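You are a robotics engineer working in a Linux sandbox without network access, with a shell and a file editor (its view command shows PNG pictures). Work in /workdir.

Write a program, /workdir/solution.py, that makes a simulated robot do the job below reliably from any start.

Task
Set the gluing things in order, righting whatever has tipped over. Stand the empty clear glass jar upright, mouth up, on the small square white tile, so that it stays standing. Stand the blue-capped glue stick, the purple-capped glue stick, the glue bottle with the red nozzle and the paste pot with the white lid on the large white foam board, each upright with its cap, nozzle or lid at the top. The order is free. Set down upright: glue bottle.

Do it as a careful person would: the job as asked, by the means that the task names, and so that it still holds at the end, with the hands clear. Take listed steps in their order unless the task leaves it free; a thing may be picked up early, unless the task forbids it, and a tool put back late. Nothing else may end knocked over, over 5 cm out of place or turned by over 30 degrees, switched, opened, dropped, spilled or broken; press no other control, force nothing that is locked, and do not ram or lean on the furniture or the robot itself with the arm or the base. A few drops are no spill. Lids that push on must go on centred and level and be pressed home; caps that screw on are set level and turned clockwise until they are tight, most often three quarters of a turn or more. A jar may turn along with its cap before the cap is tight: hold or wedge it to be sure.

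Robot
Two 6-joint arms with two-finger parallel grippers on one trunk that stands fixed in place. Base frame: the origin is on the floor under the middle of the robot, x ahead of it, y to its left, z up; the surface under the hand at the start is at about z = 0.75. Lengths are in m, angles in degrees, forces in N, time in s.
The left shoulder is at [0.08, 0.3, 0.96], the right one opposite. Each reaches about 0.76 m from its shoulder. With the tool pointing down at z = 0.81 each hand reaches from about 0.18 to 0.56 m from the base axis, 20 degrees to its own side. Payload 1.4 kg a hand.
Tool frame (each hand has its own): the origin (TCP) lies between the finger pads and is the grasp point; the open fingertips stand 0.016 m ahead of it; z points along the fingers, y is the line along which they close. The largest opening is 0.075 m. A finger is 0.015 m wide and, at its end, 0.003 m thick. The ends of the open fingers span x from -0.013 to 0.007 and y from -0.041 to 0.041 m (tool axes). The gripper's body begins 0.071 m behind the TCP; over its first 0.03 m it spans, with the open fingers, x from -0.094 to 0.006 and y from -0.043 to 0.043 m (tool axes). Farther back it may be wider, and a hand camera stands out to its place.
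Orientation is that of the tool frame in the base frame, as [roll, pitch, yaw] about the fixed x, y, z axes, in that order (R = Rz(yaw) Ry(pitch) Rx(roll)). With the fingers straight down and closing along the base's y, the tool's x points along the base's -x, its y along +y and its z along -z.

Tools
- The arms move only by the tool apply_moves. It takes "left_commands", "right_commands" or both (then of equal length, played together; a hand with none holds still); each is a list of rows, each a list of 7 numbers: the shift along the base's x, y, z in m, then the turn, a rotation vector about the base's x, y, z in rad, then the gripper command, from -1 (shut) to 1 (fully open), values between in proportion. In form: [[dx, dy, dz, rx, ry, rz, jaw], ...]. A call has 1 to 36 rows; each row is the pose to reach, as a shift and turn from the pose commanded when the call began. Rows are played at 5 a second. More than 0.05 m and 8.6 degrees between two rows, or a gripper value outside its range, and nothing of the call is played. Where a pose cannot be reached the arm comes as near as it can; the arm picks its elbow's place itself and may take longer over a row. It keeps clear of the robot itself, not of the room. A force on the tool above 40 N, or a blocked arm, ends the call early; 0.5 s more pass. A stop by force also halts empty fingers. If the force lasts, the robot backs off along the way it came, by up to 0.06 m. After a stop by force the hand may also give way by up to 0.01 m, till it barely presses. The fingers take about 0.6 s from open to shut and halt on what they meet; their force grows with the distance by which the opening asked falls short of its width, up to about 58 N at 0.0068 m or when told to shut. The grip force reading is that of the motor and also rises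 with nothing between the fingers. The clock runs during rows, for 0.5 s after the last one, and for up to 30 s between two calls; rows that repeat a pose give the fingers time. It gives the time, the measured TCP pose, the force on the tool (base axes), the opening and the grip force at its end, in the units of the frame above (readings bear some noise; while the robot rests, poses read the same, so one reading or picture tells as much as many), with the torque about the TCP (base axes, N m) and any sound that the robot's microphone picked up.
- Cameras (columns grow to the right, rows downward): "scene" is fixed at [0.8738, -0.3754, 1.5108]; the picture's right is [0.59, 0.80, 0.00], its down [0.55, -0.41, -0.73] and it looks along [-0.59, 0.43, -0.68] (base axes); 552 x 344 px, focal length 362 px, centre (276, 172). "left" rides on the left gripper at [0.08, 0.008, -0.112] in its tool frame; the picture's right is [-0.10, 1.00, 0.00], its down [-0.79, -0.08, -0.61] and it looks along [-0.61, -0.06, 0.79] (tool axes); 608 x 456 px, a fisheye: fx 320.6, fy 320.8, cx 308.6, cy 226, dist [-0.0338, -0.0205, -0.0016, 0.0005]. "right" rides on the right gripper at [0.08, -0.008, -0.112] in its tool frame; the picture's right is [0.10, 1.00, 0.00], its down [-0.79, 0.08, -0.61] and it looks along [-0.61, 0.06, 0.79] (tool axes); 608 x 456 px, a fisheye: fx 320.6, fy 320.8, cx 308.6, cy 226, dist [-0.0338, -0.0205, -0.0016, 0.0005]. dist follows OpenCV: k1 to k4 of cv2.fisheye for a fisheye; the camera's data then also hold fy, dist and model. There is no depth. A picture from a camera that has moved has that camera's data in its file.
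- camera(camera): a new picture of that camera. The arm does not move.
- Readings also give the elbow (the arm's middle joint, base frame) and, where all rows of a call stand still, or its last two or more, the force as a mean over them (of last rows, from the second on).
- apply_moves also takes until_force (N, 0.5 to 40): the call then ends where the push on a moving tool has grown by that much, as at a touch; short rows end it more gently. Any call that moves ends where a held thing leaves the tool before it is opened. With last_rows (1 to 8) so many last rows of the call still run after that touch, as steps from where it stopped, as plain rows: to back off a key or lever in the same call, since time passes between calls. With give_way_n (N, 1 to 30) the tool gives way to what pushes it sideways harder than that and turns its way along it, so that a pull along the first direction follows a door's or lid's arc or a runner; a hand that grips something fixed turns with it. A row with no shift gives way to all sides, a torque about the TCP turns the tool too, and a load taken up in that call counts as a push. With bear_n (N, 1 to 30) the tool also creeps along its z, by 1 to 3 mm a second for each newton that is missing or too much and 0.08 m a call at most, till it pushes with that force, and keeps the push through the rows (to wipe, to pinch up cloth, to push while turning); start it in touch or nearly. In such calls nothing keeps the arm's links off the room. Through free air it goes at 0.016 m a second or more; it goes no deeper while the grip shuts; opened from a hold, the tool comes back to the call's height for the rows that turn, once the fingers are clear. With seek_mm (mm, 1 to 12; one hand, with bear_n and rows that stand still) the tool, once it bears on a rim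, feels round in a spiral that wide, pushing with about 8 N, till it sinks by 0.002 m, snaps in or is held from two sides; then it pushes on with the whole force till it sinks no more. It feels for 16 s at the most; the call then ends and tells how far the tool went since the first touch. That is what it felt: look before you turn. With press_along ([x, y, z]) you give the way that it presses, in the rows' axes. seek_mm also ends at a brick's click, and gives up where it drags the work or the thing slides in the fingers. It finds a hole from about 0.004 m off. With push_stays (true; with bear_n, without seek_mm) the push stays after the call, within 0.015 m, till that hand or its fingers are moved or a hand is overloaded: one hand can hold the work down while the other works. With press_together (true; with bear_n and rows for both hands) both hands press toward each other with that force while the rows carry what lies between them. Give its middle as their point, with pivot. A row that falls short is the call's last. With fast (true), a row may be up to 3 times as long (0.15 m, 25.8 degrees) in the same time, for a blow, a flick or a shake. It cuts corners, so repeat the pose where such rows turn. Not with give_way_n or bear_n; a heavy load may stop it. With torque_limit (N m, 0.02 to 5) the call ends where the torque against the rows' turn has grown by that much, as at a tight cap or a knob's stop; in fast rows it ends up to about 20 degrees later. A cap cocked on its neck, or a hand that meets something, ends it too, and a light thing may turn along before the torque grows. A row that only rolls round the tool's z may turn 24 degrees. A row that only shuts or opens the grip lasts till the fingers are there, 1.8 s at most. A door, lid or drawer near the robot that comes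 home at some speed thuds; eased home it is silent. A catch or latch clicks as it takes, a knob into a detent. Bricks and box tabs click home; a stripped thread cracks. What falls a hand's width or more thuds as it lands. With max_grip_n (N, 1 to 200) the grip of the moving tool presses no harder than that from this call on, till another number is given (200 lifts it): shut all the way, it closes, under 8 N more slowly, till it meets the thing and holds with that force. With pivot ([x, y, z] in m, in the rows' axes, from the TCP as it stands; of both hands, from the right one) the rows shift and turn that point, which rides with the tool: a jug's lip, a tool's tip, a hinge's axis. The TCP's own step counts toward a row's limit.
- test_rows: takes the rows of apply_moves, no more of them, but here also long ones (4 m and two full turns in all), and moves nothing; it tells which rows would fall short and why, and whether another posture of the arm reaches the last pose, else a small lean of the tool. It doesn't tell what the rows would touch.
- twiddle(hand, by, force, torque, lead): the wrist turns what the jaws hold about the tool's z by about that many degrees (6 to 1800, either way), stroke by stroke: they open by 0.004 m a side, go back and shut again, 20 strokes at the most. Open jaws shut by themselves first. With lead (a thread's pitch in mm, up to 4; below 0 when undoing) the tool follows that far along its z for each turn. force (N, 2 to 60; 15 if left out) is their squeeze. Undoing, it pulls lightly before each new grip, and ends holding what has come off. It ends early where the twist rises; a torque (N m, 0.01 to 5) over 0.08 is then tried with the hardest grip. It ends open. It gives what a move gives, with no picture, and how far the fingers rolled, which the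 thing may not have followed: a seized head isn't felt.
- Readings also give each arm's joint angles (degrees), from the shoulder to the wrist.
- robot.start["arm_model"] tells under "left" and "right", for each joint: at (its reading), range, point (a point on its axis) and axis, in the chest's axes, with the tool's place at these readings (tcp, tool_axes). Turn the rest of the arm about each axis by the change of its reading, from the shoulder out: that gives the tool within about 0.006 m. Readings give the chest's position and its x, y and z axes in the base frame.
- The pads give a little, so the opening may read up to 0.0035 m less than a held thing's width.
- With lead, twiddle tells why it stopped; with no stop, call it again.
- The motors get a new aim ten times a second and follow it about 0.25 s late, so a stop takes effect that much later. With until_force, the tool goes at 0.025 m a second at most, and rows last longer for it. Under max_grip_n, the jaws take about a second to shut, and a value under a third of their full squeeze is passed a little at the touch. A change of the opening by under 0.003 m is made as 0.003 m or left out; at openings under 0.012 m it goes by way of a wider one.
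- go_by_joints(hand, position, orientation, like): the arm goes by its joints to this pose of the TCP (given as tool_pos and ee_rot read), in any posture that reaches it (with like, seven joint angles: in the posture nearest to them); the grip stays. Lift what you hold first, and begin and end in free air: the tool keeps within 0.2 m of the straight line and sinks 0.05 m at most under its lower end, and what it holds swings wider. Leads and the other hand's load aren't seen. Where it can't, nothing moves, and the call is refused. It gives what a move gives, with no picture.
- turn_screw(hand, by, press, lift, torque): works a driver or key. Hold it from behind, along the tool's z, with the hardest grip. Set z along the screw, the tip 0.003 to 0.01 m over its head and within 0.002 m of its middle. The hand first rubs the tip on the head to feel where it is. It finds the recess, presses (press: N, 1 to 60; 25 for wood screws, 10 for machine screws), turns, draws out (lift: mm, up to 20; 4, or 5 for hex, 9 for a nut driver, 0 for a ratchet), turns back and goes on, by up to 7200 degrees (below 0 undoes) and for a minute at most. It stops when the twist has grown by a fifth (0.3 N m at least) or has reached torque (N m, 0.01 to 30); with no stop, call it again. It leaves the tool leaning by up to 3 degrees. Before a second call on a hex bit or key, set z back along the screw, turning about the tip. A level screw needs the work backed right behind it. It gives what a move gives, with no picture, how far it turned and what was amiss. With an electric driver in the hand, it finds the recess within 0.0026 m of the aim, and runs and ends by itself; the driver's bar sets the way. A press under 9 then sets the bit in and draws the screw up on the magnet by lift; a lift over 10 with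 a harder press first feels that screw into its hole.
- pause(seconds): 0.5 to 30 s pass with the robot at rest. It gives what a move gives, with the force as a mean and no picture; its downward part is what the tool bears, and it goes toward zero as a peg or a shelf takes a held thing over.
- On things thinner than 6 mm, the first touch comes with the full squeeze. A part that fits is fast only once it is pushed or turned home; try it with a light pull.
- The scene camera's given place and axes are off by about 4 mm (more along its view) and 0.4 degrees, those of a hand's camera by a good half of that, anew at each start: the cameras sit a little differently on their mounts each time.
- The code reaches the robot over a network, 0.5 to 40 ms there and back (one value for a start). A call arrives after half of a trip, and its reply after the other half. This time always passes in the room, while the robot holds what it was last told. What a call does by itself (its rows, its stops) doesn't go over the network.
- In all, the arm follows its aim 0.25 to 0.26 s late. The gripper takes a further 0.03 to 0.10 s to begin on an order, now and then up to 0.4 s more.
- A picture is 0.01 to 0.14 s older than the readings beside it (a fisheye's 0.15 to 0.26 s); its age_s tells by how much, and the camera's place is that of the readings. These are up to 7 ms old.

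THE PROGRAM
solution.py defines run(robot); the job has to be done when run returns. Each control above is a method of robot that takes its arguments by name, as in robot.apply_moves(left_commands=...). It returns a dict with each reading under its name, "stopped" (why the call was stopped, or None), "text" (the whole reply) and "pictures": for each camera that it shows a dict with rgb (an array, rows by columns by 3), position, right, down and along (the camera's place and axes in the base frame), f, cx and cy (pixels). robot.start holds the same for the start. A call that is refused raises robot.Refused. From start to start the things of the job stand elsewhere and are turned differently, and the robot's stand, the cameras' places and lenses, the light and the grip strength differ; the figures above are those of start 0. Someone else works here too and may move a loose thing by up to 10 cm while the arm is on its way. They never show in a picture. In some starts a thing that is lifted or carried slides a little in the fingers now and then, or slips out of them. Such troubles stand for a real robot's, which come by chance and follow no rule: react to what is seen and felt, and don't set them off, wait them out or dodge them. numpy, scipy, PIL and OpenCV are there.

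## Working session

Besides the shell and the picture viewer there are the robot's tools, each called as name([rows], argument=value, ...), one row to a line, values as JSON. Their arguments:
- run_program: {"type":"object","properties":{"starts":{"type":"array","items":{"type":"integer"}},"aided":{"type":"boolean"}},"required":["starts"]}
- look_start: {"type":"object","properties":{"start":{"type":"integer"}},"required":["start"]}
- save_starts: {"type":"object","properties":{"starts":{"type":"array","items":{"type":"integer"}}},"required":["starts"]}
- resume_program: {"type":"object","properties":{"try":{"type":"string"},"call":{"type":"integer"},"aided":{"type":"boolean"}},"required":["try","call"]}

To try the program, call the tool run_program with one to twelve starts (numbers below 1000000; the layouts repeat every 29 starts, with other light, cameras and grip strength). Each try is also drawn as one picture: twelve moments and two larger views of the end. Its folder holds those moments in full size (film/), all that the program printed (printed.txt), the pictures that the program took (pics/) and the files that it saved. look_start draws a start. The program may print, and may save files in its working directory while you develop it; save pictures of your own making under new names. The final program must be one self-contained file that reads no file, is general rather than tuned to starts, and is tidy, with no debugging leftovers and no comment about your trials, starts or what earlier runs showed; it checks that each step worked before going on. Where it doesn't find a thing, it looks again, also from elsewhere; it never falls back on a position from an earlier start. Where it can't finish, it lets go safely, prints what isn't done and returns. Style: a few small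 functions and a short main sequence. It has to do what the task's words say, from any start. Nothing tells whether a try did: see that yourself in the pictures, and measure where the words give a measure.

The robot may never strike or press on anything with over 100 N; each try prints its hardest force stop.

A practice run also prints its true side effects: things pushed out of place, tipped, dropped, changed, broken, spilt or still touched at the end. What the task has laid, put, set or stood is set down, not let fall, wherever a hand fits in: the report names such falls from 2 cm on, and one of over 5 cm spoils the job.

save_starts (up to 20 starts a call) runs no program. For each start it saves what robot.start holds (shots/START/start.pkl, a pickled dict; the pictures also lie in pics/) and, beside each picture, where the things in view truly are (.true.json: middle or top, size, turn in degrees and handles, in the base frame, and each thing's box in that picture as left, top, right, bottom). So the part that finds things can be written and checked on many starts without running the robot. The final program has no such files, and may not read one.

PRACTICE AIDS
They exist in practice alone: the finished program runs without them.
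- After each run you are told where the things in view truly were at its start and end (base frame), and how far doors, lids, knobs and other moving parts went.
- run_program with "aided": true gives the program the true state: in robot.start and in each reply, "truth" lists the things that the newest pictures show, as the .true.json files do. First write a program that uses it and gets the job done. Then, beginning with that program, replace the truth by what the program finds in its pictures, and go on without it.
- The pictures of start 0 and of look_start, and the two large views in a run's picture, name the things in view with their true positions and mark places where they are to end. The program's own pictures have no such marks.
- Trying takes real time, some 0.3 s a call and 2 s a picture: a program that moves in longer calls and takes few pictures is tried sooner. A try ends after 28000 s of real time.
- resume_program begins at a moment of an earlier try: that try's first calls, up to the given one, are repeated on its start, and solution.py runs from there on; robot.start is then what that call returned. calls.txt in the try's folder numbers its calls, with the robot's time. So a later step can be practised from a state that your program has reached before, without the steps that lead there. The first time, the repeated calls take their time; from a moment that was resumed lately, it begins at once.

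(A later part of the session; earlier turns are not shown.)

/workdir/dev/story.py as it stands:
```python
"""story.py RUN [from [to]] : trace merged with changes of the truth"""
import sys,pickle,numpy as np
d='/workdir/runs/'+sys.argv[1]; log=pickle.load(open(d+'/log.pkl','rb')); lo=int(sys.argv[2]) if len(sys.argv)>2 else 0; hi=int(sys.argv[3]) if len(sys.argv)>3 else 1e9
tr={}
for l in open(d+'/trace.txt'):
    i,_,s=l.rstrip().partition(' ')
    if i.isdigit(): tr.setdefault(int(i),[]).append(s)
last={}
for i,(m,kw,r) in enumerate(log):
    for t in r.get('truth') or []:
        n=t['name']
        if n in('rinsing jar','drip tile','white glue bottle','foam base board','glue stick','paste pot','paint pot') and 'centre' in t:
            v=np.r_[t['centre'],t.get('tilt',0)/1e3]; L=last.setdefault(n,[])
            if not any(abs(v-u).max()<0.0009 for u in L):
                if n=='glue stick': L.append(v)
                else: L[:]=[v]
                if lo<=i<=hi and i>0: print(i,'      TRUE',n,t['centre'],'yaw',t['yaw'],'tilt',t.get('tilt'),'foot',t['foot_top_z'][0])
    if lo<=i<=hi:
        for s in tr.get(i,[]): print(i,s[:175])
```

run_program(starts=[42,43,44,45,46,47,48,49], aided=true)

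```text
start 42: the program ran to its end; ended at 637 s after 349 calls; force stops 0; side effects: none; picture: runs/021_start42/film.png
truly, at the start (base frame, m): rinsing jar middle [0.591, 0.168, 0.782], turned -89.0 degrees; drip tile middle [0.474, 0.078, 0.753], turned 87.0 degrees; white glue bottle middle [0.549, -0.05, 0.837], turned -112.0 degrees; foam base board top [0.43, -0.253, 0.755], turned -90.0 degrees; glue stick middle [0.58, -0.293, 0.791], turned -90.0 degrees; glue stick middle [0.6, -0.203, 0.791], turned -90.0 degrees; paste pot middle [0.44, -0.053, 0.775], turned -90.0 degrees; foam base board middle [0.43, -0.253, 0.752], turned -90.0 degrees; paint pot lid middle [0.48, 0.167, 0.797], turned -90.0 degrees; glue stick cap middle [0.58, -0.293, 0.822], turned -90.0 degrees; paint pot middle [0.48, 0.167, 0.775], turned -90.0 degrees; blue glue stick knob middle [0.58, -0.293, 0.756], turned to -0.0 degrees (shut 0.0, open 720.0); glue stick cap middle [0.6, -0.203, 0.822], turned -90.0 degrees; purple glue stick knob middle [0.6, -0.203, 0.756], turned to -0.0 degrees (shut 0.0, open 720.0); paste pot lid middle [0.44, -0.053, 0.797], turned -90.0 degrees; paper swim ring middle [0.63, -0.335, 0.75], its own corners [[0.619, -0.324, 0.75], [0.619, -0.346, 0.75], [0.641, -0.346, 0.75], [0.641, -0.324, 0.75]], 100% lying open
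truly, at the end (base frame, m): rinsing jar middle [0.478, 0.076, 0.8], turned -153.0 degrees; drip tile middle [0.474, 0.078, 0.753], turned 87.0 degrees; white glue bottle middle [0.438, -0.179, 0.842], turned -110.0 degrees; foam base board top [0.43, -0.253, 0.755], turned -90.0 degrees; glue stick middle [0.468, -0.325, 0.796], turned -150.0 degrees; glue stick middle [0.468, -0.258, 0.796], turned -120.0 degrees; paste pot middle [0.4, -0.263, 0.78], turned -105.0 degrees; glue stick cap middle [0.468, -0.325, 0.827], turned -150.0 degrees; paste pot lid middle [0.4, -0.263, 0.802], turned -105.0 degrees; blue glue stick knob middle [0.468, -0.325, 0.761], turned to 0.0 degrees (shut 0.0, open 720.0); glue stick cap middle [0.468, -0.258, 0.827], turned -120.0 degrees; foam base board middle [0.43, -0.253, 0.752], turned -90.0 degrees; purple glue stick knob middle [0.468, -0.258, 0.761], turned to -0.0 degrees (shut 0.0, open 720.0)
truly, parts that move: blue glue stick knob turns from 0 (shut) to 720 (open) degrees: -0 at the start, -0 to -0 on the way, 0 at the end; purple glue stick knob turns from 0 (shut) to 720 (open) degrees: -0 at the start, -0 to -0 on the way, -0 at the end; black binder clip jaw turns from 0 (shut) to 38 (open) degrees: -0 at the start, -0 to -0 on the way, -0 at the end; black binder clip upper wire turns from 0 (shut) to 160 (open) degrees: -0 at the start, -0 to -0 on the way, -0 at the end; black binder clip lower wire turns from 0 (shut) to 160 (open) degrees: -0 at the start, -0 to -0 on the way, -0 at the end
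All things stand in their places.

start 43: the program ran to its end; ended at 627 s after 332 calls; force stops 0; side effects: none; picture: runs/021_start43/film.png
truly, at the start (base frame, m): rinsing jar middle [0.541, 0.317, 0.782], turned -89.0 degrees; drip tile middle [0.431, 0.214, 0.753], turned -81.0 degrees; white glue bottle middle [0.502, 0.073, 0.837], turned 78.0 degrees; foam base board top [0.38, -0.104, 0.755], turned -90.0 degrees; glue stick middle [0.53, -0.144, 0.791], turned -90.0 degrees; glue stick middle [0.55, -0.054, 0.791], turned -90.0 degrees; paste pot middle [0.39, 0.096, 0.775], turned -90.0 degrees; glue stick cap middle [0.53, -0.144, 0.822], turned -90.0 degrees; paper swim ring middle [0.58, -0.335, 0.75], its own corners [[0.569, -0.324, 0.75], [0.569, -0.346, 0.75], [0.591, -0.346, 0.75], [0.591, -0.324, 0.75]], 100% lying open; paper swim ring middle [0.585, -0.265, 0.75], its own corners [[0.574, -0.254, 0.75], [0.574, -0.276, 0.75], [0.596, -0.276, 0.75], [0.596, -0.254, 0.75]], 100% lying open; foam base board middle [0.38, -0.104, 0.752], turned -90.0 degrees; blue glue stick knob middle [0.53, -0.144, 0.756], turned to -0.0 degrees (shut 0.0, open 720.0); paint pot lid middle [0.43, 0.316, 0.797], turned -90.0 degrees; wooden parasol stand middle [0.65, -0.295, 0.763], turned -90.0 degrees; paint pot middle [0.43, 0.316, 0.775], turned -90.0 degrees; glue stick cap middle [0.55, -0.054, 0.822], turned -90.0 degrees
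truly, at the end (base frame, m): rinsing jar middle [0.431, 0.21, 0.8], turned -57.0 degrees; drip tile middle [0.431, 0.214, 0.753], turned -81.0 degrees; white glue bottle middle [0.383, -0.039, 0.842], turned 33.0 degrees; foam base board top [0.38, -0.104, 0.755], turned -90.0 degrees; glue stick middle [0.418, -0.176, 0.796], turned -90.0 degrees; glue stick middle [0.416, -0.104, 0.796], turned -60.0 degrees; paste pot middle [0.349, -0.119, 0.78], turned -91.0 degrees; paint pot lid middle [0.43, 0.316, 0.797], turned -90.0 degrees; paint pot middle [0.43, 0.316, 0.775], turned -90.0 degrees; glue stick cap middle [0.418, -0.176, 0.827], turned -90.0 degrees
truly, parts that move: blue glue stick knob turns from 0 (shut) to 720 (open) degrees: -0 at the start, -0 to -0 on the way, -0 at the end; purple glue stick knob turns from 0 (shut) to 720 (open) degrees: -0 at the start, -0 to -0 on the way, -0 at the end; black binder clip jaw turns from 0 (shut) to 38 (open) degrees: -0 at the start, -0 to -0 on the way, -0 at the end; black binder clip upper wire turns from 0 (shut) to 160 (open) degrees: -0 at the start, -0 to -0 on the way, -0 at the end; black binder clip lower wire turns from 0 (shut) to 160 (open) degrees: -0 at the start, -0 to -0 on the way, -0 at the end
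All things stand in their places.

start 44: the program ran to its end; ended at 793 s after 399 calls; force stops 0; side effects: none; picture: runs/021_start44/film.png
truly, at the start (base frame, m): rinsing jar middle [0.541, 0.163, 0.782], turned -89.0 degrees; drip tile middle [0.324, 0.17, 0.753], turned 176.0 degrees; white glue bottle middle [0.487, 0.014, 0.837], turned -84.0 degrees; foam base board top [0.38, -0.258, 0.755], turned -90.0 degrees; glue stick middle [0.53, -0.298, 0.791], turned -90.0 degrees; glue stick middle [0.55, -0.208, 0.791], turned -90.0 degrees; paste pot middle [0.39, -0.058, 0.775], turned -90.0 degrees; foam base board middle [0.38, -0.258, 0.752], turned -90.0 degrees; glue stick cap middle [0.53, -0.298, 0.822], turned -90.0 degrees; paint pot lid middle [0.43, 0.162, 0.797], turned -90.0 degrees; blue glue stick knob middle [0.53, -0.298, 0.756], turned to -0.0 degrees (shut 0.0, open 720.0); paint pot middle [0.43, 0.162, 0.775], turned -90.0 degrees; glue stick cap middle [0.55, -0.208, 0.822], turned -90.0 degrees; purple glue stick knob middle [0.55, -0.208, 0.756], turned to -0.0 degrees (shut 0.0, open 720.0); paper swim ring middle [0.58, -0.335, 0.75], its own corners [[0.569, -0.324, 0.75], [0.569, -0.346, 0.75], [0.591, -0.346, 0.75], [0.591, -0.324, 0.75]], 100% lying open; paper swim ring middle [0.585, -0.265, 0.75], its own corners [[0.574, -0.254, 0.75], [0.574, -0.276, 0.75], [0.596, -0.276, 0.75], [0.596, -0.254, 0.75]], 100% lying open
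truly, at the end (base frame, m): rinsing jar middle [0.328, 0.166, 0.8], turned -155.0 degrees; drip tile middle [0.324, 0.17, 0.753], turned 176.0 degrees; white glue bottle middle [0.378, -0.184, 0.842], turned -36.0 degrees; foam base board top [0.381, -0.258, 0.755], turned -90.0 degrees; glue stick middle [0.417, -0.333, 0.796], turned -120.0 degrees; glue stick middle [0.416, -0.261, 0.796], turned -91.0 degrees; paste pot middle [0.35, -0.27, 0.78], turned -75.0 degrees; glue stick cap middle [0.417, -0.333, 0.827], turned -120.0 degrees; paste pot lid middle [0.35, -0.27, 0.802], turned -75.0 degrees; blue glue stick knob middle [0.417, -0.333, 0.761], turned to 0.1 degrees (shut 0.0, open 720.0); glue stick cap middle [0.416, -0.261, 0.827], turned -91.0 degrees; foam base board middle [0.381, -0.258, 0.752], turned -90.0 degrees; purple glue stick knob middle [0.416, -0.261, 0.761], turned to 0.0 degrees (shut 0.0, open 720.0)
truly, parts that move: blue glue stick knob turns from 0 (shut) to 720 (open) degrees: -0 at the start, -0 to 0.1 on the way, 0.1 at the end; purple glue stick knob turns from 0 (shut) to 720 (open) degrees: -0 at the start, -0 to -0 on the way, 0 at the end; black binder clip jaw turns from 0 (shut) to 38 (open) degrees: -0 at the start, -0 to -0 on the way, -0 at the end; black binder clip upper wire turns from 0 (shut) to 160 (open) degrees: -0 at the start, -0 to -0 on the way, -0 at the end; hot glue rod slides from 0 (shut) to 45 (open) mm: 0 at the start, 0 to 0 on the way, 0 at the end; black binder clip lower wire turns from 0 (shut) to 160 (open) degrees: -0 at the start, -0 to -0 on the way, -0 at the end
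Looking again, since the jar is not seen in its place.
All things stand in their places.

start 45: the program ran to its end; ended at 646 s after 336 calls; force stops 0; side effects: none; picture: runs/021_start45/film.png
truly, at the start (base frame, m): rinsing jar middle [0.541, 0.155, 0.782], turned -89.0 degrees; drip tile middle [0.368, 0.042, 0.753], turned 35.0 degrees; white glue bottle middle [0.507, -0.033, 0.837], turned 62.0 degrees; foam base board top [0.38, -0.266, 0.755], turned -90.0 degrees; glue stick middle [0.53, -0.306, 0.791], turned -90.0 degrees; glue stick middle [0.55, -0.216, 0.791], turned -90.0 degrees; paste pot middle [0.39, -0.066, 0.775], turned -90.0 degrees; foam base board middle [0.38, -0.266, 0.752], turned -90.0 degrees; glue stick cap middle [0.53, -0.306, 0.822], turned -90.0 degrees; paint pot lid middle [0.43, 0.154, 0.797], turned -90.0 degrees; glue stick cap middle [0.55, -0.216, 0.822], turned -90.0 degrees; blue glue stick knob middle [0.53, -0.306, 0.756], turned to -0.0 degrees (shut 0.0, open 720.0); paint pot middle [0.43, 0.154, 0.775], turned -90.0 degrees; purple glue stick knob middle [0.55, -0.216, 0.756], turned to -0.0 degrees (shut 0.0, open 720.0); paper swim ring middle [0.58, -0.335, 0.75], its own corners [[0.569, -0.324, 0.75], [0.569, -0.346, 0.75], [0.591, -0.346, 0.75], [0.591, -0.324, 0.75]], 100% lying open; paper swim ring middle [0.585, -0.265, 0.75], its own corners [[0.574, -0.254, 0.75], [0.574, -0.276, 0.75], [0.596, -0.276, 0.75], [0.596, -0.254, 0.75]], 100% lying open
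truly, at the end (base frame, m): rinsing jar middle [0.37, 0.042, 0.8], turned -165.0 degrees; drip tile middle [0.368, 0.042, 0.753], turned 35.0 degrees; white glue bottle middle [0.384, -0.202, 0.842], turned 27.0 degrees; foam base board top [0.381, -0.266, 0.755], turned -90.0 degrees; glue stick middle [0.419, -0.344, 0.796], turned -164.0 degrees; glue stick middle [0.418, -0.27, 0.796], turned -90.0 degrees; paste pot middle [0.346, -0.275, 0.78], turned -105.0 degrees; glue stick cap middle [0.419, -0.344, 0.827], turned -164.0 degrees; paste pot lid middle [0.346, -0.275, 0.802], turned -105.0 degrees; blue glue stick knob middle [0.419, -0.344, 0.761], turned to 0.0 degrees (shut 0.0, open 720.0); glue stick cap middle [0.418, -0.27, 0.827], turned -90.0 degrees; foam base board middle [0.381, -0.266, 0.752], turned -90.0 degrees; purple glue stick knob middle [0.418, -0.27, 0.761], turned to 0.2 degrees (shut 0.0, open 720.0)
truly, parts that move: blue glue stick knob turns from 0 (shut) to 720 (open) degrees: -0 at the start, -0 to -0 on the way, 0 at the end; purple glue stick knob turns from 0 (shut) to 720 (open) degrees: -0 at the start, -0 to 0.2 on the way, 0.2 at the end; black binder clip jaw turns from 0 (shut) to 38 (open) degrees: -0 at the start, -0 to -0 on the way, -0 at the end; black binder clip upper wire turns from 0 (shut) to 160 (open) degrees: -0 at the start, -0 to -0 on the way, -0 at the end; hot glue rod slides from 0 (shut) to 45 (open) mm: 0 at the start, 0 to 0 on the way, 0 at the end
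All things stand in their places.

start 46: the program ran to its end; ended at 724 s after 354 calls; force stops 0; side effects: none; picture: runs/021_start46/film.png
truly, at the start (base frame, m): rinsing jar middle [0.591, 0.351, 0.782], turned -89.0 degrees; drip tile middle [0.389, 0.278, 0.753], turned -36.0 degrees; white glue bottle middle [0.546, 0.156, 0.837], turned 98.0 degrees; foam base board top [0.43, -0.07, 0.755], turned -90.0 degrees; glue stick middle [0.58, -0.11, 0.791], turned -90.0 degrees; glue stick middle [0.6, -0.02, 0.791], turned -90.0 degrees; paste pot middle [0.44, 0.13, 0.775], turned -90.0 degrees; paper swim ring middle [0.63, -0.285, 0.75], its own corners [[0.619, -0.274, 0.75], [0.619, -0.296, 0.75], [0.641, -0.296, 0.75], [0.641, -0.274, 0.75]], 100% lying open; foam base board middle [0.43, -0.07, 0.752], turned -90.0 degrees; glue stick cap middle [0.58, -0.11, 0.822], turned -90.0 degrees; paper swim ring middle [0.635, -0.215, 0.75], its own corners [[0.624, -0.204, 0.75], [0.624, -0.226, 0.75], [0.646, -0.226, 0.75], [0.646, -0.204, 0.75]], 100% lying open; blue glue stick knob middle [0.58, -0.11, 0.756], turned to -0.0 degrees (shut 0.0, open 720.0); paint pot lid middle [0.48, 0.35, 0.797], turned -90.0 degrees; paint pot middle [0.48, 0.35, 0.775], turned -90.0 degrees; wooden parasol stand middle [0.7, -0.245, 0.763], turned -90.0 degrees; glue stick cap middle [0.6, -0.02, 0.822], turned -90.0 degrees
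truly, at the end (base frame, m): rinsing jar middle [0.388, 0.28, 0.8], turned -166.0 degrees; drip tile middle [0.389, 0.278, 0.753], turned -36.0 degrees; white glue bottle middle [0.473, 0.003, 0.842], turned 45.0 degrees; foam base board top [0.43, -0.07, 0.755], turned -90.0 degrees; glue stick middle [0.472, -0.144, 0.796], turned -134.0 degrees; glue stick middle [0.433, -0.07, 0.796], turned -134.0 degrees; paste pot middle [0.394, -0.036, 0.78], turned -90.0 degrees; paint pot lid middle [0.48, 0.35, 0.797], turned -90.0 degrees; paint pot middle [0.48, 0.35, 0.775], turned -90.0 degrees
truly, parts that move: blue glue stick knob turns from 0 (shut) to 720 (open) degrees: -0 at the start, -0 to -0 on the way, -0 at the end; purple glue stick knob turns from 0 (shut) to 720 (open) degrees: -0 at the start, -0 to -0 on the way, 0 at the end; black binder clip jaw turns from 0 (shut) to 38 (open) degrees: -0 at the start, -0 to -0 on the way, -0 at the end; black binder clip upper wire turns from 0 (shut) to 160 (open) degrees: -0 at the start, -0 to -0 on the way, -0 at the end
All things stand in their places.

start 47: the program ran to its end; ended at 1000 s after 462 calls; force stops 0; side effects: none; picture: runs/021_start47/film.png
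truly, at the start (base frame, m): rinsing jar middle [0.541, 0.162, 0.782], turned -89.0 degrees; drip tile middle [0.318, 0.132, 0.753], turned 72.0 degrees; white glue bottle middle [0.489, -0.08, 0.837], turned 113.0 degrees; foam base board top [0.38, -0.259, 0.755], turned -90.0 degrees; glue stick middle [0.53, -0.299, 0.791], turned -90.0 degrees; glue stick middle [0.55, -0.209, 0.791], turned -90.0 degrees; paste pot middle [0.39, -0.059, 0.775], turned -90.0 degrees; foam base board middle [0.38, -0.259, 0.752], turned -90.0 degrees; glue stick cap middle [0.53, -0.299, 0.822], turned -90.0 degrees; paint pot lid middle [0.43, 0.161, 0.797], turned -90.0 degrees; paint pot middle [0.43, 0.161, 0.775], turned -90.0 degrees; blue glue stick knob middle [0.53, -0.299, 0.756], turned to -0.0 degrees (shut 0.0, open 720.0); glue stick cap middle [0.55, -0.209, 0.822], turned -90.0 degrees; purple glue stick knob middle [0.55, -0.209, 0.756], turned to -0.0 degrees (shut 0.0, open 720.0); paper swim ring middle [0.58, -0.335, 0.75], its own corners [[0.569, -0.324, 0.75], [0.569, -0.346, 0.75], [0.591, -0.346, 0.75], [0.591, -0.324, 0.75]], 100% lying open; paper swim ring middle [0.585, -0.265, 0.75], its own corners [[0.574, -0.254, 0.75], [0.574, -0.276, 0.75], [0.596, -0.276, 0.75], [0.596, -0.254, 0.75]], 100% lying open
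truly, at the end (base frame, m): rinsing jar middle [0.321, 0.134, 0.8], turned 9.0 degrees; drip tile middle [0.318, 0.132, 0.753], turned 72.0 degrees; white glue bottle middle [0.379, -0.189, 0.842], turned 99.0 degrees; foam base board top [0.381, -0.259, 0.755], turned -90.0 degrees; glue stick middle [0.417, -0.333, 0.796], turned -165.0 degrees; glue stick middle [0.418, -0.267, 0.796], turned -75.0 degrees; paste pot middle [0.343, -0.266, 0.78], turned -157.0 degrees; glue stick cap middle [0.417, -0.333, 0.827], turned -165.0 degrees; paste pot lid middle [0.343, -0.266, 0.802], turned -157.0 degrees; blue glue stick knob middle [0.417, -0.333, 0.761], turned to -0.0 degrees (shut 0.0, open 720.0); glue stick cap middle [0.418, -0.267, 0.827], turned -75.0 degrees; foam base board middle [0.381, -0.259, 0.752], turned -90.0 degrees; purple glue stick knob middle [0.418, -0.267, 0.761], turned to -0.0 degrees (shut 0.0, open 720.0)
truly, parts that move: blue glue stick knob turns from 0 (shut) to 720 (open) degrees: -0 at the start, -0 to -0 on the way, -0 at the end; purple glue stick knob turns from 0 (shut) to 720 (open) degrees: -0 at the start, -0 to -0 on the way, -0 at the end; black binder clip jaw turns from 0 (shut) to 38 (open) degrees: -0 at the start, -0 to -0 on the way, -0 at the end; black binder clip upper wire turns from 0 (shut) to 160 (open) degrees: -0 at the start, -0 to -0 on the way, -0 at the end; black binder clip lower wire turns from 0 (shut) to 160 (open) degrees: -0 at the start, -0 to -0 on the way, -0 at the end
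Looking again, since stopped in row 16 (right hand): the held thing left the tool; the commanded pose is now the measured one.
All things stand in their places.

start 48: the program ran to its end; ended at 640 s after 331 calls; force stops 0; side effects: none; picture: runs/021_start48/film.png
truly, at the start (base frame, m): rinsing jar middle [0.541, 0.24, 0.782], turned -89.0 degrees; drip tile middle [0.377, 0.125, 0.753], turned 21.0 degrees; white glue bottle middle [0.513, 0.009, 0.837], turned 5.0 degrees; foam base board top [0.38, -0.181, 0.755], turned -90.0 degrees; glue stick middle [0.53, -0.221, 0.791], turned -90.0 degrees; glue stick middle [0.55, -0.131, 0.791], turned -90.0 degrees; paste pot middle [0.39, 0.019, 0.775], turned -90.0 degrees; paint pot lid middle [0.43, 0.239, 0.797], turned -90.0 degrees; paint pot middle [0.43, 0.239, 0.775], turned -90.0 degrees; glue stick cap middle [0.53, -0.221, 0.822], turned -90.0 degrees; foam base board middle [0.38, -0.181, 0.752], turned -90.0 degrees; blue glue stick knob middle [0.53, -0.221, 0.756], turned to -0.0 degrees (shut 0.0, open 720.0); paper swim ring middle [0.585, -0.315, 0.75], its own corners [[0.574, -0.304, 0.75], [0.574, -0.326, 0.75], [0.596, -0.326, 0.75], [0.596, -0.304, 0.75]], 100% lying open; glue stick cap middle [0.55, -0.131, 0.822], turned -90.0 degrees; paper swim ring middle [0.58, -0.385, 0.75], its own corners [[0.569, -0.374, 0.75], [0.569, -0.396, 0.75], [0.591, -0.396, 0.75], [0.591, -0.374, 0.75]], 100% lying open; purple glue stick knob middle [0.55, -0.131, 0.756], turned to -0.0 degrees (shut 0.0, open 720.0)
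truly, at the end (base frame, m): rinsing jar middle [0.379, 0.126, 0.8], turned -165.0 degrees; drip tile middle [0.377, 0.125, 0.753], turned 21.0 degrees; white glue bottle middle [0.383, -0.116, 0.842], turned 5.0 degrees; foam base board top [0.381, -0.181, 0.755], turned -90.0 degrees; glue stick middle [0.418, -0.255, 0.796], turned -91.0 degrees; glue stick middle [0.418, -0.184, 0.796], turned -45.0 degrees; paste pot middle [0.344, -0.192, 0.78], turned -91.0 degrees; glue stick cap middle [0.418, -0.255, 0.827], turned -91.0 degrees; paint pot lid middle [0.43, 0.239, 0.797], turned -90.0 degrees; blue glue stick knob middle [0.418, -0.255, 0.761], turned to -0.0 degrees (shut 0.0, open 720.0); paste pot lid middle [0.344, -0.192, 0.802], turned -91.0 degrees; paint pot middle [0.43, 0.239, 0.775], turned -90.0 degrees; paper swim ring middle [0.58, -0.385, 0.75], its own corners [[0.569, -0.374, 0.75], [0.569, -0.396, 0.75], [0.591, -0.396, 0.75], [0.591, -0.374, 0.75]], 100% lying open; glue stick cap middle [0.418, -0.184, 0.827], turned -45.0 degrees
truly, parts that move: blue glue stick knob turns from 0 (shut) to 720 (open) degrees: -0 at the start, -0 to -0 on the way, -0 at the end; purple glue stick knob turns from 0 (shut) to 720 (open) degrees: -0 at the start, -0 to -0 on the way, 0 at the end; black binder clip jaw turns from 0 (shut) to 38 (open) degrees: -0 at the start, -0 to -0 on the way, -0 at the end; black binder clip upper wire turns from 0 (shut) to 160 (open) degrees: -0 at the start, -0 to -0 on the way, -0 at the end; hot glue rod slides from 0 (shut) to 45 (open) mm: 0 at the start, 0 to 0 on the way, 0 at the end; glue gun switch slides from 0 (shut) to 8 (open) mm: 0 at the start, 0 to 0 on the way, 0 at the end; black binder clip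 lower wire turns from 0 (shut) to 160 (open) degrees: -0 at the start, -0 to -0 on the way, -0 at the end
All things stand in their places.

start 49: the program ran to its end; ended at 637 s after 329 calls; force stops 0; side effects: none; picture: runs/021_start49/film.png
truly, at the start (base frame, m): rinsing jar middle [0.491, 0.243, 0.782], turned -89.0 degrees; drip tile middle [0.325, 0.122, 0.753], turned -15.0 degrees; white glue bottle middle [0.444, 0.049, 0.837], turned -32.0 degrees; foam base board top [0.33, -0.178, 0.755], turned -90.0 degrees; glue stick middle [0.48, -0.218, 0.791], turned -90.0 degrees; glue stick middle [0.5, -0.128, 0.791], turned -90.0 degrees; paste pot middle [0.34, 0.022, 0.775], turned -90.0 degrees; paint pot lid middle [0.38, 0.242, 0.797], turned -90.0 degrees; glue stick cap middle [0.48, -0.218, 0.822], turned -90.0 degrees; paint pot middle [0.38, 0.242, 0.775], turned -90.0 degrees; blue glue stick knob middle [0.48, -0.218, 0.756], turned to -0.0 degrees (shut 0.0, open 720.0); paper swim ring middle [0.535, -0.315, 0.75], its own corners [[0.524, -0.304, 0.75], [0.524, -0.326, 0.75], [0.546, -0.326, 0.75], [0.546, -0.304, 0.75]], 100% lying open; foam base board middle [0.33, -0.178, 0.752], turned -90.0 degrees; paper swim ring middle [0.53, -0.385, 0.75], its own corners [[0.519, -0.374, 0.75], [0.519, -0.396, 0.75], [0.541, -0.396, 0.75], [0.541, -0.374, 0.75]], 100% lying open; glue stick cap middle [0.5, -0.128, 0.822], turned -90.0 degrees; purple glue stick knob middle [0.5, -0.128, 0.756], turned to -0.0 degrees (shut 0.0, open 720.0)
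truly, at the end (base frame, m): rinsing jar middle [0.329, 0.13, 0.8], turned -30.0 degrees; drip tile middle [0.325, 0.122, 0.753], turned -15.0 degrees; white glue bottle middle [0.33, -0.106, 0.842], turned -11.0 degrees; foam base board top [0.331, -0.178, 0.755], turned -90.0 degrees; glue stick middle [0.367, -0.256, 0.796], turned -89.0 degrees; glue stick middle [0.368, -0.179, 0.796], turned -75.0 degrees; paste pot middle [0.295, -0.179, 0.78], turned -105.0 degrees; glue stick cap middle [0.367, -0.256, 0.827], turned -89.0 degrees; paint pot lid middle [0.38, 0.242, 0.797], turned -90.0 degrees; paper swim ring middle [0.53, -0.385, 0.75], its own corners [[0.519, -0.374, 0.75], [0.519, -0.396, 0.75], [0.541, -0.396, 0.75], [0.541, -0.374, 0.75]], 100% lying open; blue glue stick knob middle [0.367, -0.256, 0.761], turned to -0.0 degrees (shut 0.0, open 720.0); paint pot middle [0.38, 0.242, 0.775], turned -90.0 degrees; craft paper sheet middle [0.612, 0.485, 0.75], its own corners [[0.511, 0.564, 0.75], [0.503, 0.417, 0.75], [0.713, 0.406, 0.75], [0.721, 0.553, 0.75]], 100% lying open; glue stick cap middle [0.368, -0.179, 0.827], turned -75.0 degrees; paste pot lid middle [0.295, -0.179, 0.802], turned -105.0 degrees; craft paper sheet middle [0.615, 0.655, 0.75], its own corners [[0.508, 0.725, 0.751], [0.513, 0.577, 0.75], [0.723, 0.585, 0.75], [0.717, 0.733, 0.75]], 100% lying open
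truly, parts that move: blue glue stick knob turns from 0 (shut) to 720 (open) degrees: -0 at the start, -0 to -0 on the way, -0 at the end; purple glue stick knob turns from 0 (shut) to 720 (open) degrees: -0 at the start, -0 to 0.3 on the way, 0.3 at the end; black binder clip jaw turns from 0 (shut) to 38 (open) degrees: -0 at the start, -0 to -0 on the way, -0 at the end; black binder clip upper wire turns from 0 (shut) to 160 (open) degrees: -0 at the start, -0 to -0 on the way, -0 at the end; black binder clip lower wire turns from 0 (shut) to 160 (open) degrees: -0 at the start, -0 to -0 on the way, -0 at the end
All things stand in their places.
```

```bash
cd /workdir/dev && ls && cat build.sh
```

```text
all.py
build.sh
calls.py
carve.py
carve2.py
close.py
colour.py
common.py
core.py
edit.py
errmodel.py
fric.py
fric2.py
groups.py
kin.py
lay.py
look.py
mock.py
old
p1_geometry.py
p2_vision.py
p3_plan.py
p4_find.py
p5_job.py
perview.pkl
pics.py
placed.py
posefit.py
potsets.py
rep.py
replay.py
rscore.py
selfcal.py
sets.py
shapes.py
slides.py
slips.py
stack.py
stage.py
story.py
t1.py
t2.py
t3.py
t4.py
t5.py
t6.py
tail.py
tbeam.py
tblock.py
tblock2.py
tbody.py
tcal.py
tclose.py
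tconf.py
tconf2.py
tconf3.py
tend.py
tfeas.py
tfind.py
tflex.py
tflex2.py
tflex3.py
tflex4.py
tflex5.py
tfree.py
tfree2.py
tgroups.py
theld.py
tjar.py
tjar2.py
tlens.py
tload.py
tload0.py
tmaps.py
tmodel.py
tmodel2.py
tmouth.py
tper.py
tplan.py
tpot.py
tpot2.py
tpot3.py
tpot4.py
tpot5.py
tpot6.py
tracer.py
trank.py
troute.py
troute2.py
tscore.py
tsearch.py
tsight.py
tslide.py
tstripe.py
tsupp.py
tsurv.py
ttips.py
ttrue.py
tz.py
tzoom.py
vcase.py
vclose.py
vgroup.py
vmap.py
vs.py
vtrue.py
vzoom.py
#!/bin/bash
# build.sh [dev|final]  -> core.py (all parts + trace) and solution.py
cd /workdir/dev
cat p1_geometry.py p2_vision.py p3_plan.py p4_*.py p5_*.py > all.py
cat all.py tracer.py > core.py
if [ "$1" = stage ]; then cat core.py tail.py stage.py > ../solution.py; elif [ "$1" = dev ]; then cat core.py tail.py > ../solution.py; elif [ "$1" = final ]; then grep -v '^ *trace(' all.py > ../solution.py; fi
```

```bash
cd /workdir/dev && python rep.py 021 | sed -E 's/[0-9]+:mouth 0(, |$)//g' | cut -c1-260 | head -150
```

```text
021_start42 46:blue/R2 89:purp/R2 134:past/R4 172:bott/R2 216:jar/L14 260:jar/L7
   low 46:mouth 0.5051, 349:mouth 0.3626, 
   held 159:past 4mm 0.52/0.10
   settles 38, over tol 63, max 9.6
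021_start43 45:blue/R2 82:purp/R2 122:past/L4 165:bott/L1 204:jar/L11 250:jar/L6
   low 45:mouth 0.4319, 165:past 0.27, 332:mouth 0.4176, 
   settles 38, over tol 54, max 10.4
021_start44 45:blue/R2 85:purp/R2 124:past/R4 165:bott/R2 209:jar/L14 251:jar/R5 [260 TROUBLE the jar is not seen in its place] 282:jar/L11 319:jar/R5
   low 45:mouth 0.462, 198:boar 0.42, 257:Sjar* 0.53, 259:jar -0.07, 282:Sjar* 0.80, 360:tile 0.33, 368:jar 0.34, 399:mouth 0.294, 
   settles 45, over tol 61, max 8.2
021_start45 45:blue/R2 86:purp/R2 127:past/R4 162:bott/L2 202:jar/L13 246:jar/L6
   low 45:mouth 0.4763, 138:past 0.28, 162:past 0.37, 336:mouth 0.2865, 
   settles 41, over tol 49, max 17.9
021_start46 46:blue/R2 85:purp/R3 121:past/L5 158:bott/L2 197:jar/L15 245:jar/L5
   low 46:mouth 0.4446, 46:mouth 0.4375, 55:blue 0.42, 60:blue 0.30, 93:purp 0.41, 96:purp 0.41, 135:past 0.22, 158:past 0.36, 208:jar 0.26, 333:Spast 0.54, 354:Spast 0.54, 
   settles 42, over tol 44, max 12.1
021_start47 46:blue/R2 88:purp/R2 125:past/R4 [144 STOP stopped in row 16 (right hand): the held thing left the tool; the] [147 TROUBLE stopped in row 16 (right hand): the held thing left the tool; ] 238:past/R4 282:bott/R1 318:jar/L13 360:jar/R5
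   low 46:mouth 0.4018, 174:Spast* 0.53, 198:Spast* 0.47, 218:Spast 0.45, 238:Spast 0.46, 238:mouth -0.07241, 282:past 0.41, 462:mouth 0.36, 
   held 392:jar 3mm 0.39/0.15
   settles 47, over tol 56, max 9.2
021_start48 46:blue/R2 85:purp/R2 120:past/R4 164:bott/L2 204:jar/L14 247:jar/L6
   low 46:mouth 0.5503, 136:past 0.32, 164:past 0.40, 331:mouth 0.2381, 
   settles 40, over tol 51, max 11.1
021_start49 46:blue/R2 78:purp/R2 121:past/R5 163:bott/R1 201:jar/L14 244:jar/R4
   low 46:mouth 0.4621, 329:mouth 0.2853, 
   settles 37, over tol 49, max 14.4
```

```bash
cd /workdir/dev && python story.py 021_start47 120 290 | cut -c1-220 | head -90
```

```text
120       TRUE foam base board [0.381, -0.259, 0.752] yaw -90.0 tilt 0 foot 0.75
120 lower [  0.03   0.42 -40.88]
121       TRUE glue stick [0.417, -0.267, 0.796] yaw -75.0 tilt 1 foot 0.766
121 lower [  0.33   0.63 -41.17]
122       TRUE glue stick [0.417, -0.267, 0.796] yaw -75.0 tilt 0 foot 0.767
125 sight purple stick (0.4167 -0.2643 0.7550 h75.0 t0.0 l0) (0.4163 -0.2704 0.7578 h75.0 t-0.0 l-0) 0.741
125 plan paste pot right 4.331 (0.3916 -0.0587 0.7780 h0.0 t155.0 l0) (0.3467 -0.2693 0.7830 h30.0 t155.0 l0)
128 search paste pot True 0 (0.3904 -0.0542 0.7500 h0.3 t0.0 l0) [1.25 0.84 0.04 0.13 0.13 0.12 0.2  0.17 0.31]
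130 sight paste pot (0.3916 -0.0587 0.7500 h0.0 t0.0 l0) (0.3907 -0.0543 0.7499 h-0.0 t0.0 l0) 0.8638
131 settle 0.869
133 sight paste pot (0.3907 -0.0543 0.7500 h-0.0 t0.0 l0) (0.3872 -0.0553 0.7530 h-0.0 t0.0 l0) 0.7947
134 settle 0.6997
136 sight paste pot (0.3872 -0.0553 0.7500 h-0.0 t0.0 l0) (0.3886 -0.0556 0.7522 h-0.0 t0.0 l0) 0.6115
136 settle 1.114
137       TRUE paste pot [0.39, -0.057, 0.775] yaw -90.0 tilt 0 foot 0.75
137 grip paste pot 0.0512
140       TRUE paste pot [0.387, -0.059, 0.805] yaw -90.0 tilt 1 foot 0.779
140 settle 4.579
141       TRUE paste pot [0.39, -0.057, 0.812] yaw -90.0 tilt 0 foot 0.787
141 settle 0.9112
143 slide paste pot 0 0.9796 0.7796 0.09767
143 held paste pot (0.3893 -0.0530 0.7893 h-0.1 t0.1 l0) 51.2
144       TRUE paste pot [0.349, -0.13, 0.779] yaw -71.0 tilt 3 foot 0.753
144 STOP stopped in row 16 (right hand): the held thing left the tool; the commanded pose is now the measured one
145       TRUE paste pot [0.349, -0.13, 0.779] yaw -71.0 tilt 2 foot 0.753
146       TRUE paste pot [0.349, -0.126, 0.778] yaw -70.0 tilt 10 foot 0.747
147 TROUBLE stopped in row 16 (right hand): the held thing left the tool; the commanded pose is now the measured one
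174 search board True 0 (0.3805 -0.2579 0.7500 h0.1 t0.0 l0) [1.1  0.95 0.95 0.95 0.95]
174 mouth 0
174 search purple stick True 0 (0.4168 -0.2651 0.7550 h75.0 t0.0 l0) [1.06 0.9  0.91 0.07 0.91 0.26 0.24 0.12 0.23]
174 mouth 0
174 search paste pot True 1 (0.3489 -0.1199 0.7500 h1.5 t-0.0 l-0) [0.18 0.53 0.12 0.14 0.09 0.28 0.26 0.31 0.28]
198 search paste pot True 1 (0.3487 -0.1197 0.7500 h-1.0 t-0.0 l-0) [0.14 0.47 0.18 0.14 0.12 0.25 0.27 0.3  0.27]
218 search paste pot False 1 (0.3488 -0.1203 0.7500 h-2.8 t0.0 l-0) [0.17 0.45 0.23 0.3  0.25 0.35 0.26 0.26 0.31]
238 search paste pot False 1 (0.3489 -0.1203 0.7500 h-8.6 t0.0 l-0) [0.19 0.46 0.28 0.25 0.21 0.34 0.34 0.36 0.26]
238 mouth -0.07241
238 plan paste pot right 4.231 (0.3489 -0.1203 0.7780 h75.0 t160.0 l0) (0.3455 -0.2680 0.7830 h-15.0 t160.0 l0)
242 search paste pot True 0 (0.3471 -0.1194 0.7500 h-11.1 t0.0 l-0) [0.82 0.45 0.23 0.14 0.21 0.45 0.37 0.33 0.19]
244 sight paste pot (0.3489 -0.1203 0.7500 h75.0 t0.0 l0) (0.3467 -0.1210 0.7509 h75.0 t0.0 l0) 0.7081
245 settle 1.951
246 settle 1.995
247 settle 1.359
249 sight paste pot (0.3467 -0.1210 0.7500 h75.0 t0.0 l0) (0.3464 -0.1228 0.7509 h75.0 t0.0 l-0) 0.7908
250 settle 0.9345
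252 sight paste pot (0.3464 -0.1228 0.7500 h75.0 t0.0 l-0) (0.3464 -0.1217 0.7491 h75.0 t-0.0 l-0) 0.5436
252 settle 1.921
253 settle 0.4673
254 grip paste pot 0.0511
257       TRUE paste pot [0.345, -0.128, 0.814] yaw -70.0 tilt 11 foot 0.783
257 settle 4.245
258       TRUE paste pot [0.349, -0.126, 0.818] yaw -70.0 tilt 11 foot 0.787
258 settle 0.2742
260 slide paste pot 0 1.035 0.8351 0.2659
260 held paste pot (0.3479 -0.1219 0.7893 h74.9 t0.0 l-0) 51.1
261       TRUE paste pot [0.334, -0.142, 0.82] yaw -113.0 tilt 8 foot 0.791
261 settle 1.112
263 slide paste pot 0 0.4057 0.3057 0.1124
263 held paste pot (0.3377 -0.1397 0.7917 h29.4 t-2.2 l-1) 50.5
264       TRUE paste pot [0.344, -0.265, 0.826] yaw -158.0 tilt 10 foot 0.796
264 settle 2.436
265       TRUE paste pot [0.344, -0.267, 0.826] yaw -157.0 tilt 10 foot 0.795
265 settle 1.523
266       TRUE paste pot [0.345, -0.267, 0.826] yaw -157.0 tilt 10 foot 0.795
266 settle 1.665
267       TRUE paste pot [0.342, -0.267, 0.822] yaw -157.0 tilt 10 foot 0.791
267 settle 1.092
269 slide paste pot 0 0.6469 0.4469 0.1954
269 held paste pot (0.3445 -0.2675 0.7937 h-14.8 t0.3 l-0) 50.5
269 sight board (0.3805 -0.2579 0.7500 h0.1 t0.0 l0) (0.3790 -0.2586 0.7499 h0.2 t0.0 l0) 0.8516
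269 settle 1.511
270 settle 0.9595
271       TRUE paste pot [0.34, -0.267, 0.793] yaw -157.0 tilt 10 foot 0.763
272       TRUE paste pot [0.34, -0.268, 0.789] yaw -157.0 tilt 10 foot 0.758
272 lower [ -1.6   -0.62 -34.57]
273       TRUE paste pot [0.34, -0.268, 0.784] yaw -157.0 tilt 11 foot 0.753
273 lower [ -2.01   0.18 -39.61]
274       TRUE paste pot [0.345, -0.266, 0.783] yaw -157.0 tilt 10 foot 0.752
274 lower [  3.04   0.3  -41.32]
275       TRUE paste pot [0.344, -0.266, 0.782] yaw -157.0 tilt 7 foot 0.753
275 lower [  2.12   1.05 -41.99]
276       TRUE paste pot [0.342, -0.266, 0.78] yaw -157.0 tilt 0 foot 0.755
276 lower [  0.84   0.84 -43.82]
277 lower [  0.85  -0.22 -44.02]
278       TRUE glue stick [0.417, -0.333, 0.796] yaw -165.0 tilt 0 foot 0.767
278 lower [  1.42   0.77 -44.09]
282 sight paste pot (0.3455 -0.2680 0.7550 h-15.0 t0.0 l0) (0.3435 -0.2656 0.7533 h-15.0 t-0.0 l0) 0.4087
282 plan bottle right 1.458 (0.4908 -0.0790 0.9000 h25.7 t150.0 l0) (0.3804 -0.1879 0.9050 h15.0 t150.0 l0)
285 search bottle True 0 (0.4874 -0.0776 0.7500 h28.2 t-0.0 l-0) [0.95 0.63 0.52 0.21 0.16 0.48 0.39 0.45 0.45]
287 sight bottle (0.4908 -0.0790 0.7500 h25.7 t-0.0 l0) (0.4886 -0.0768 0.7488 h25.7 t-0.0 l-0) 0.5815
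288 settle 2.343
```

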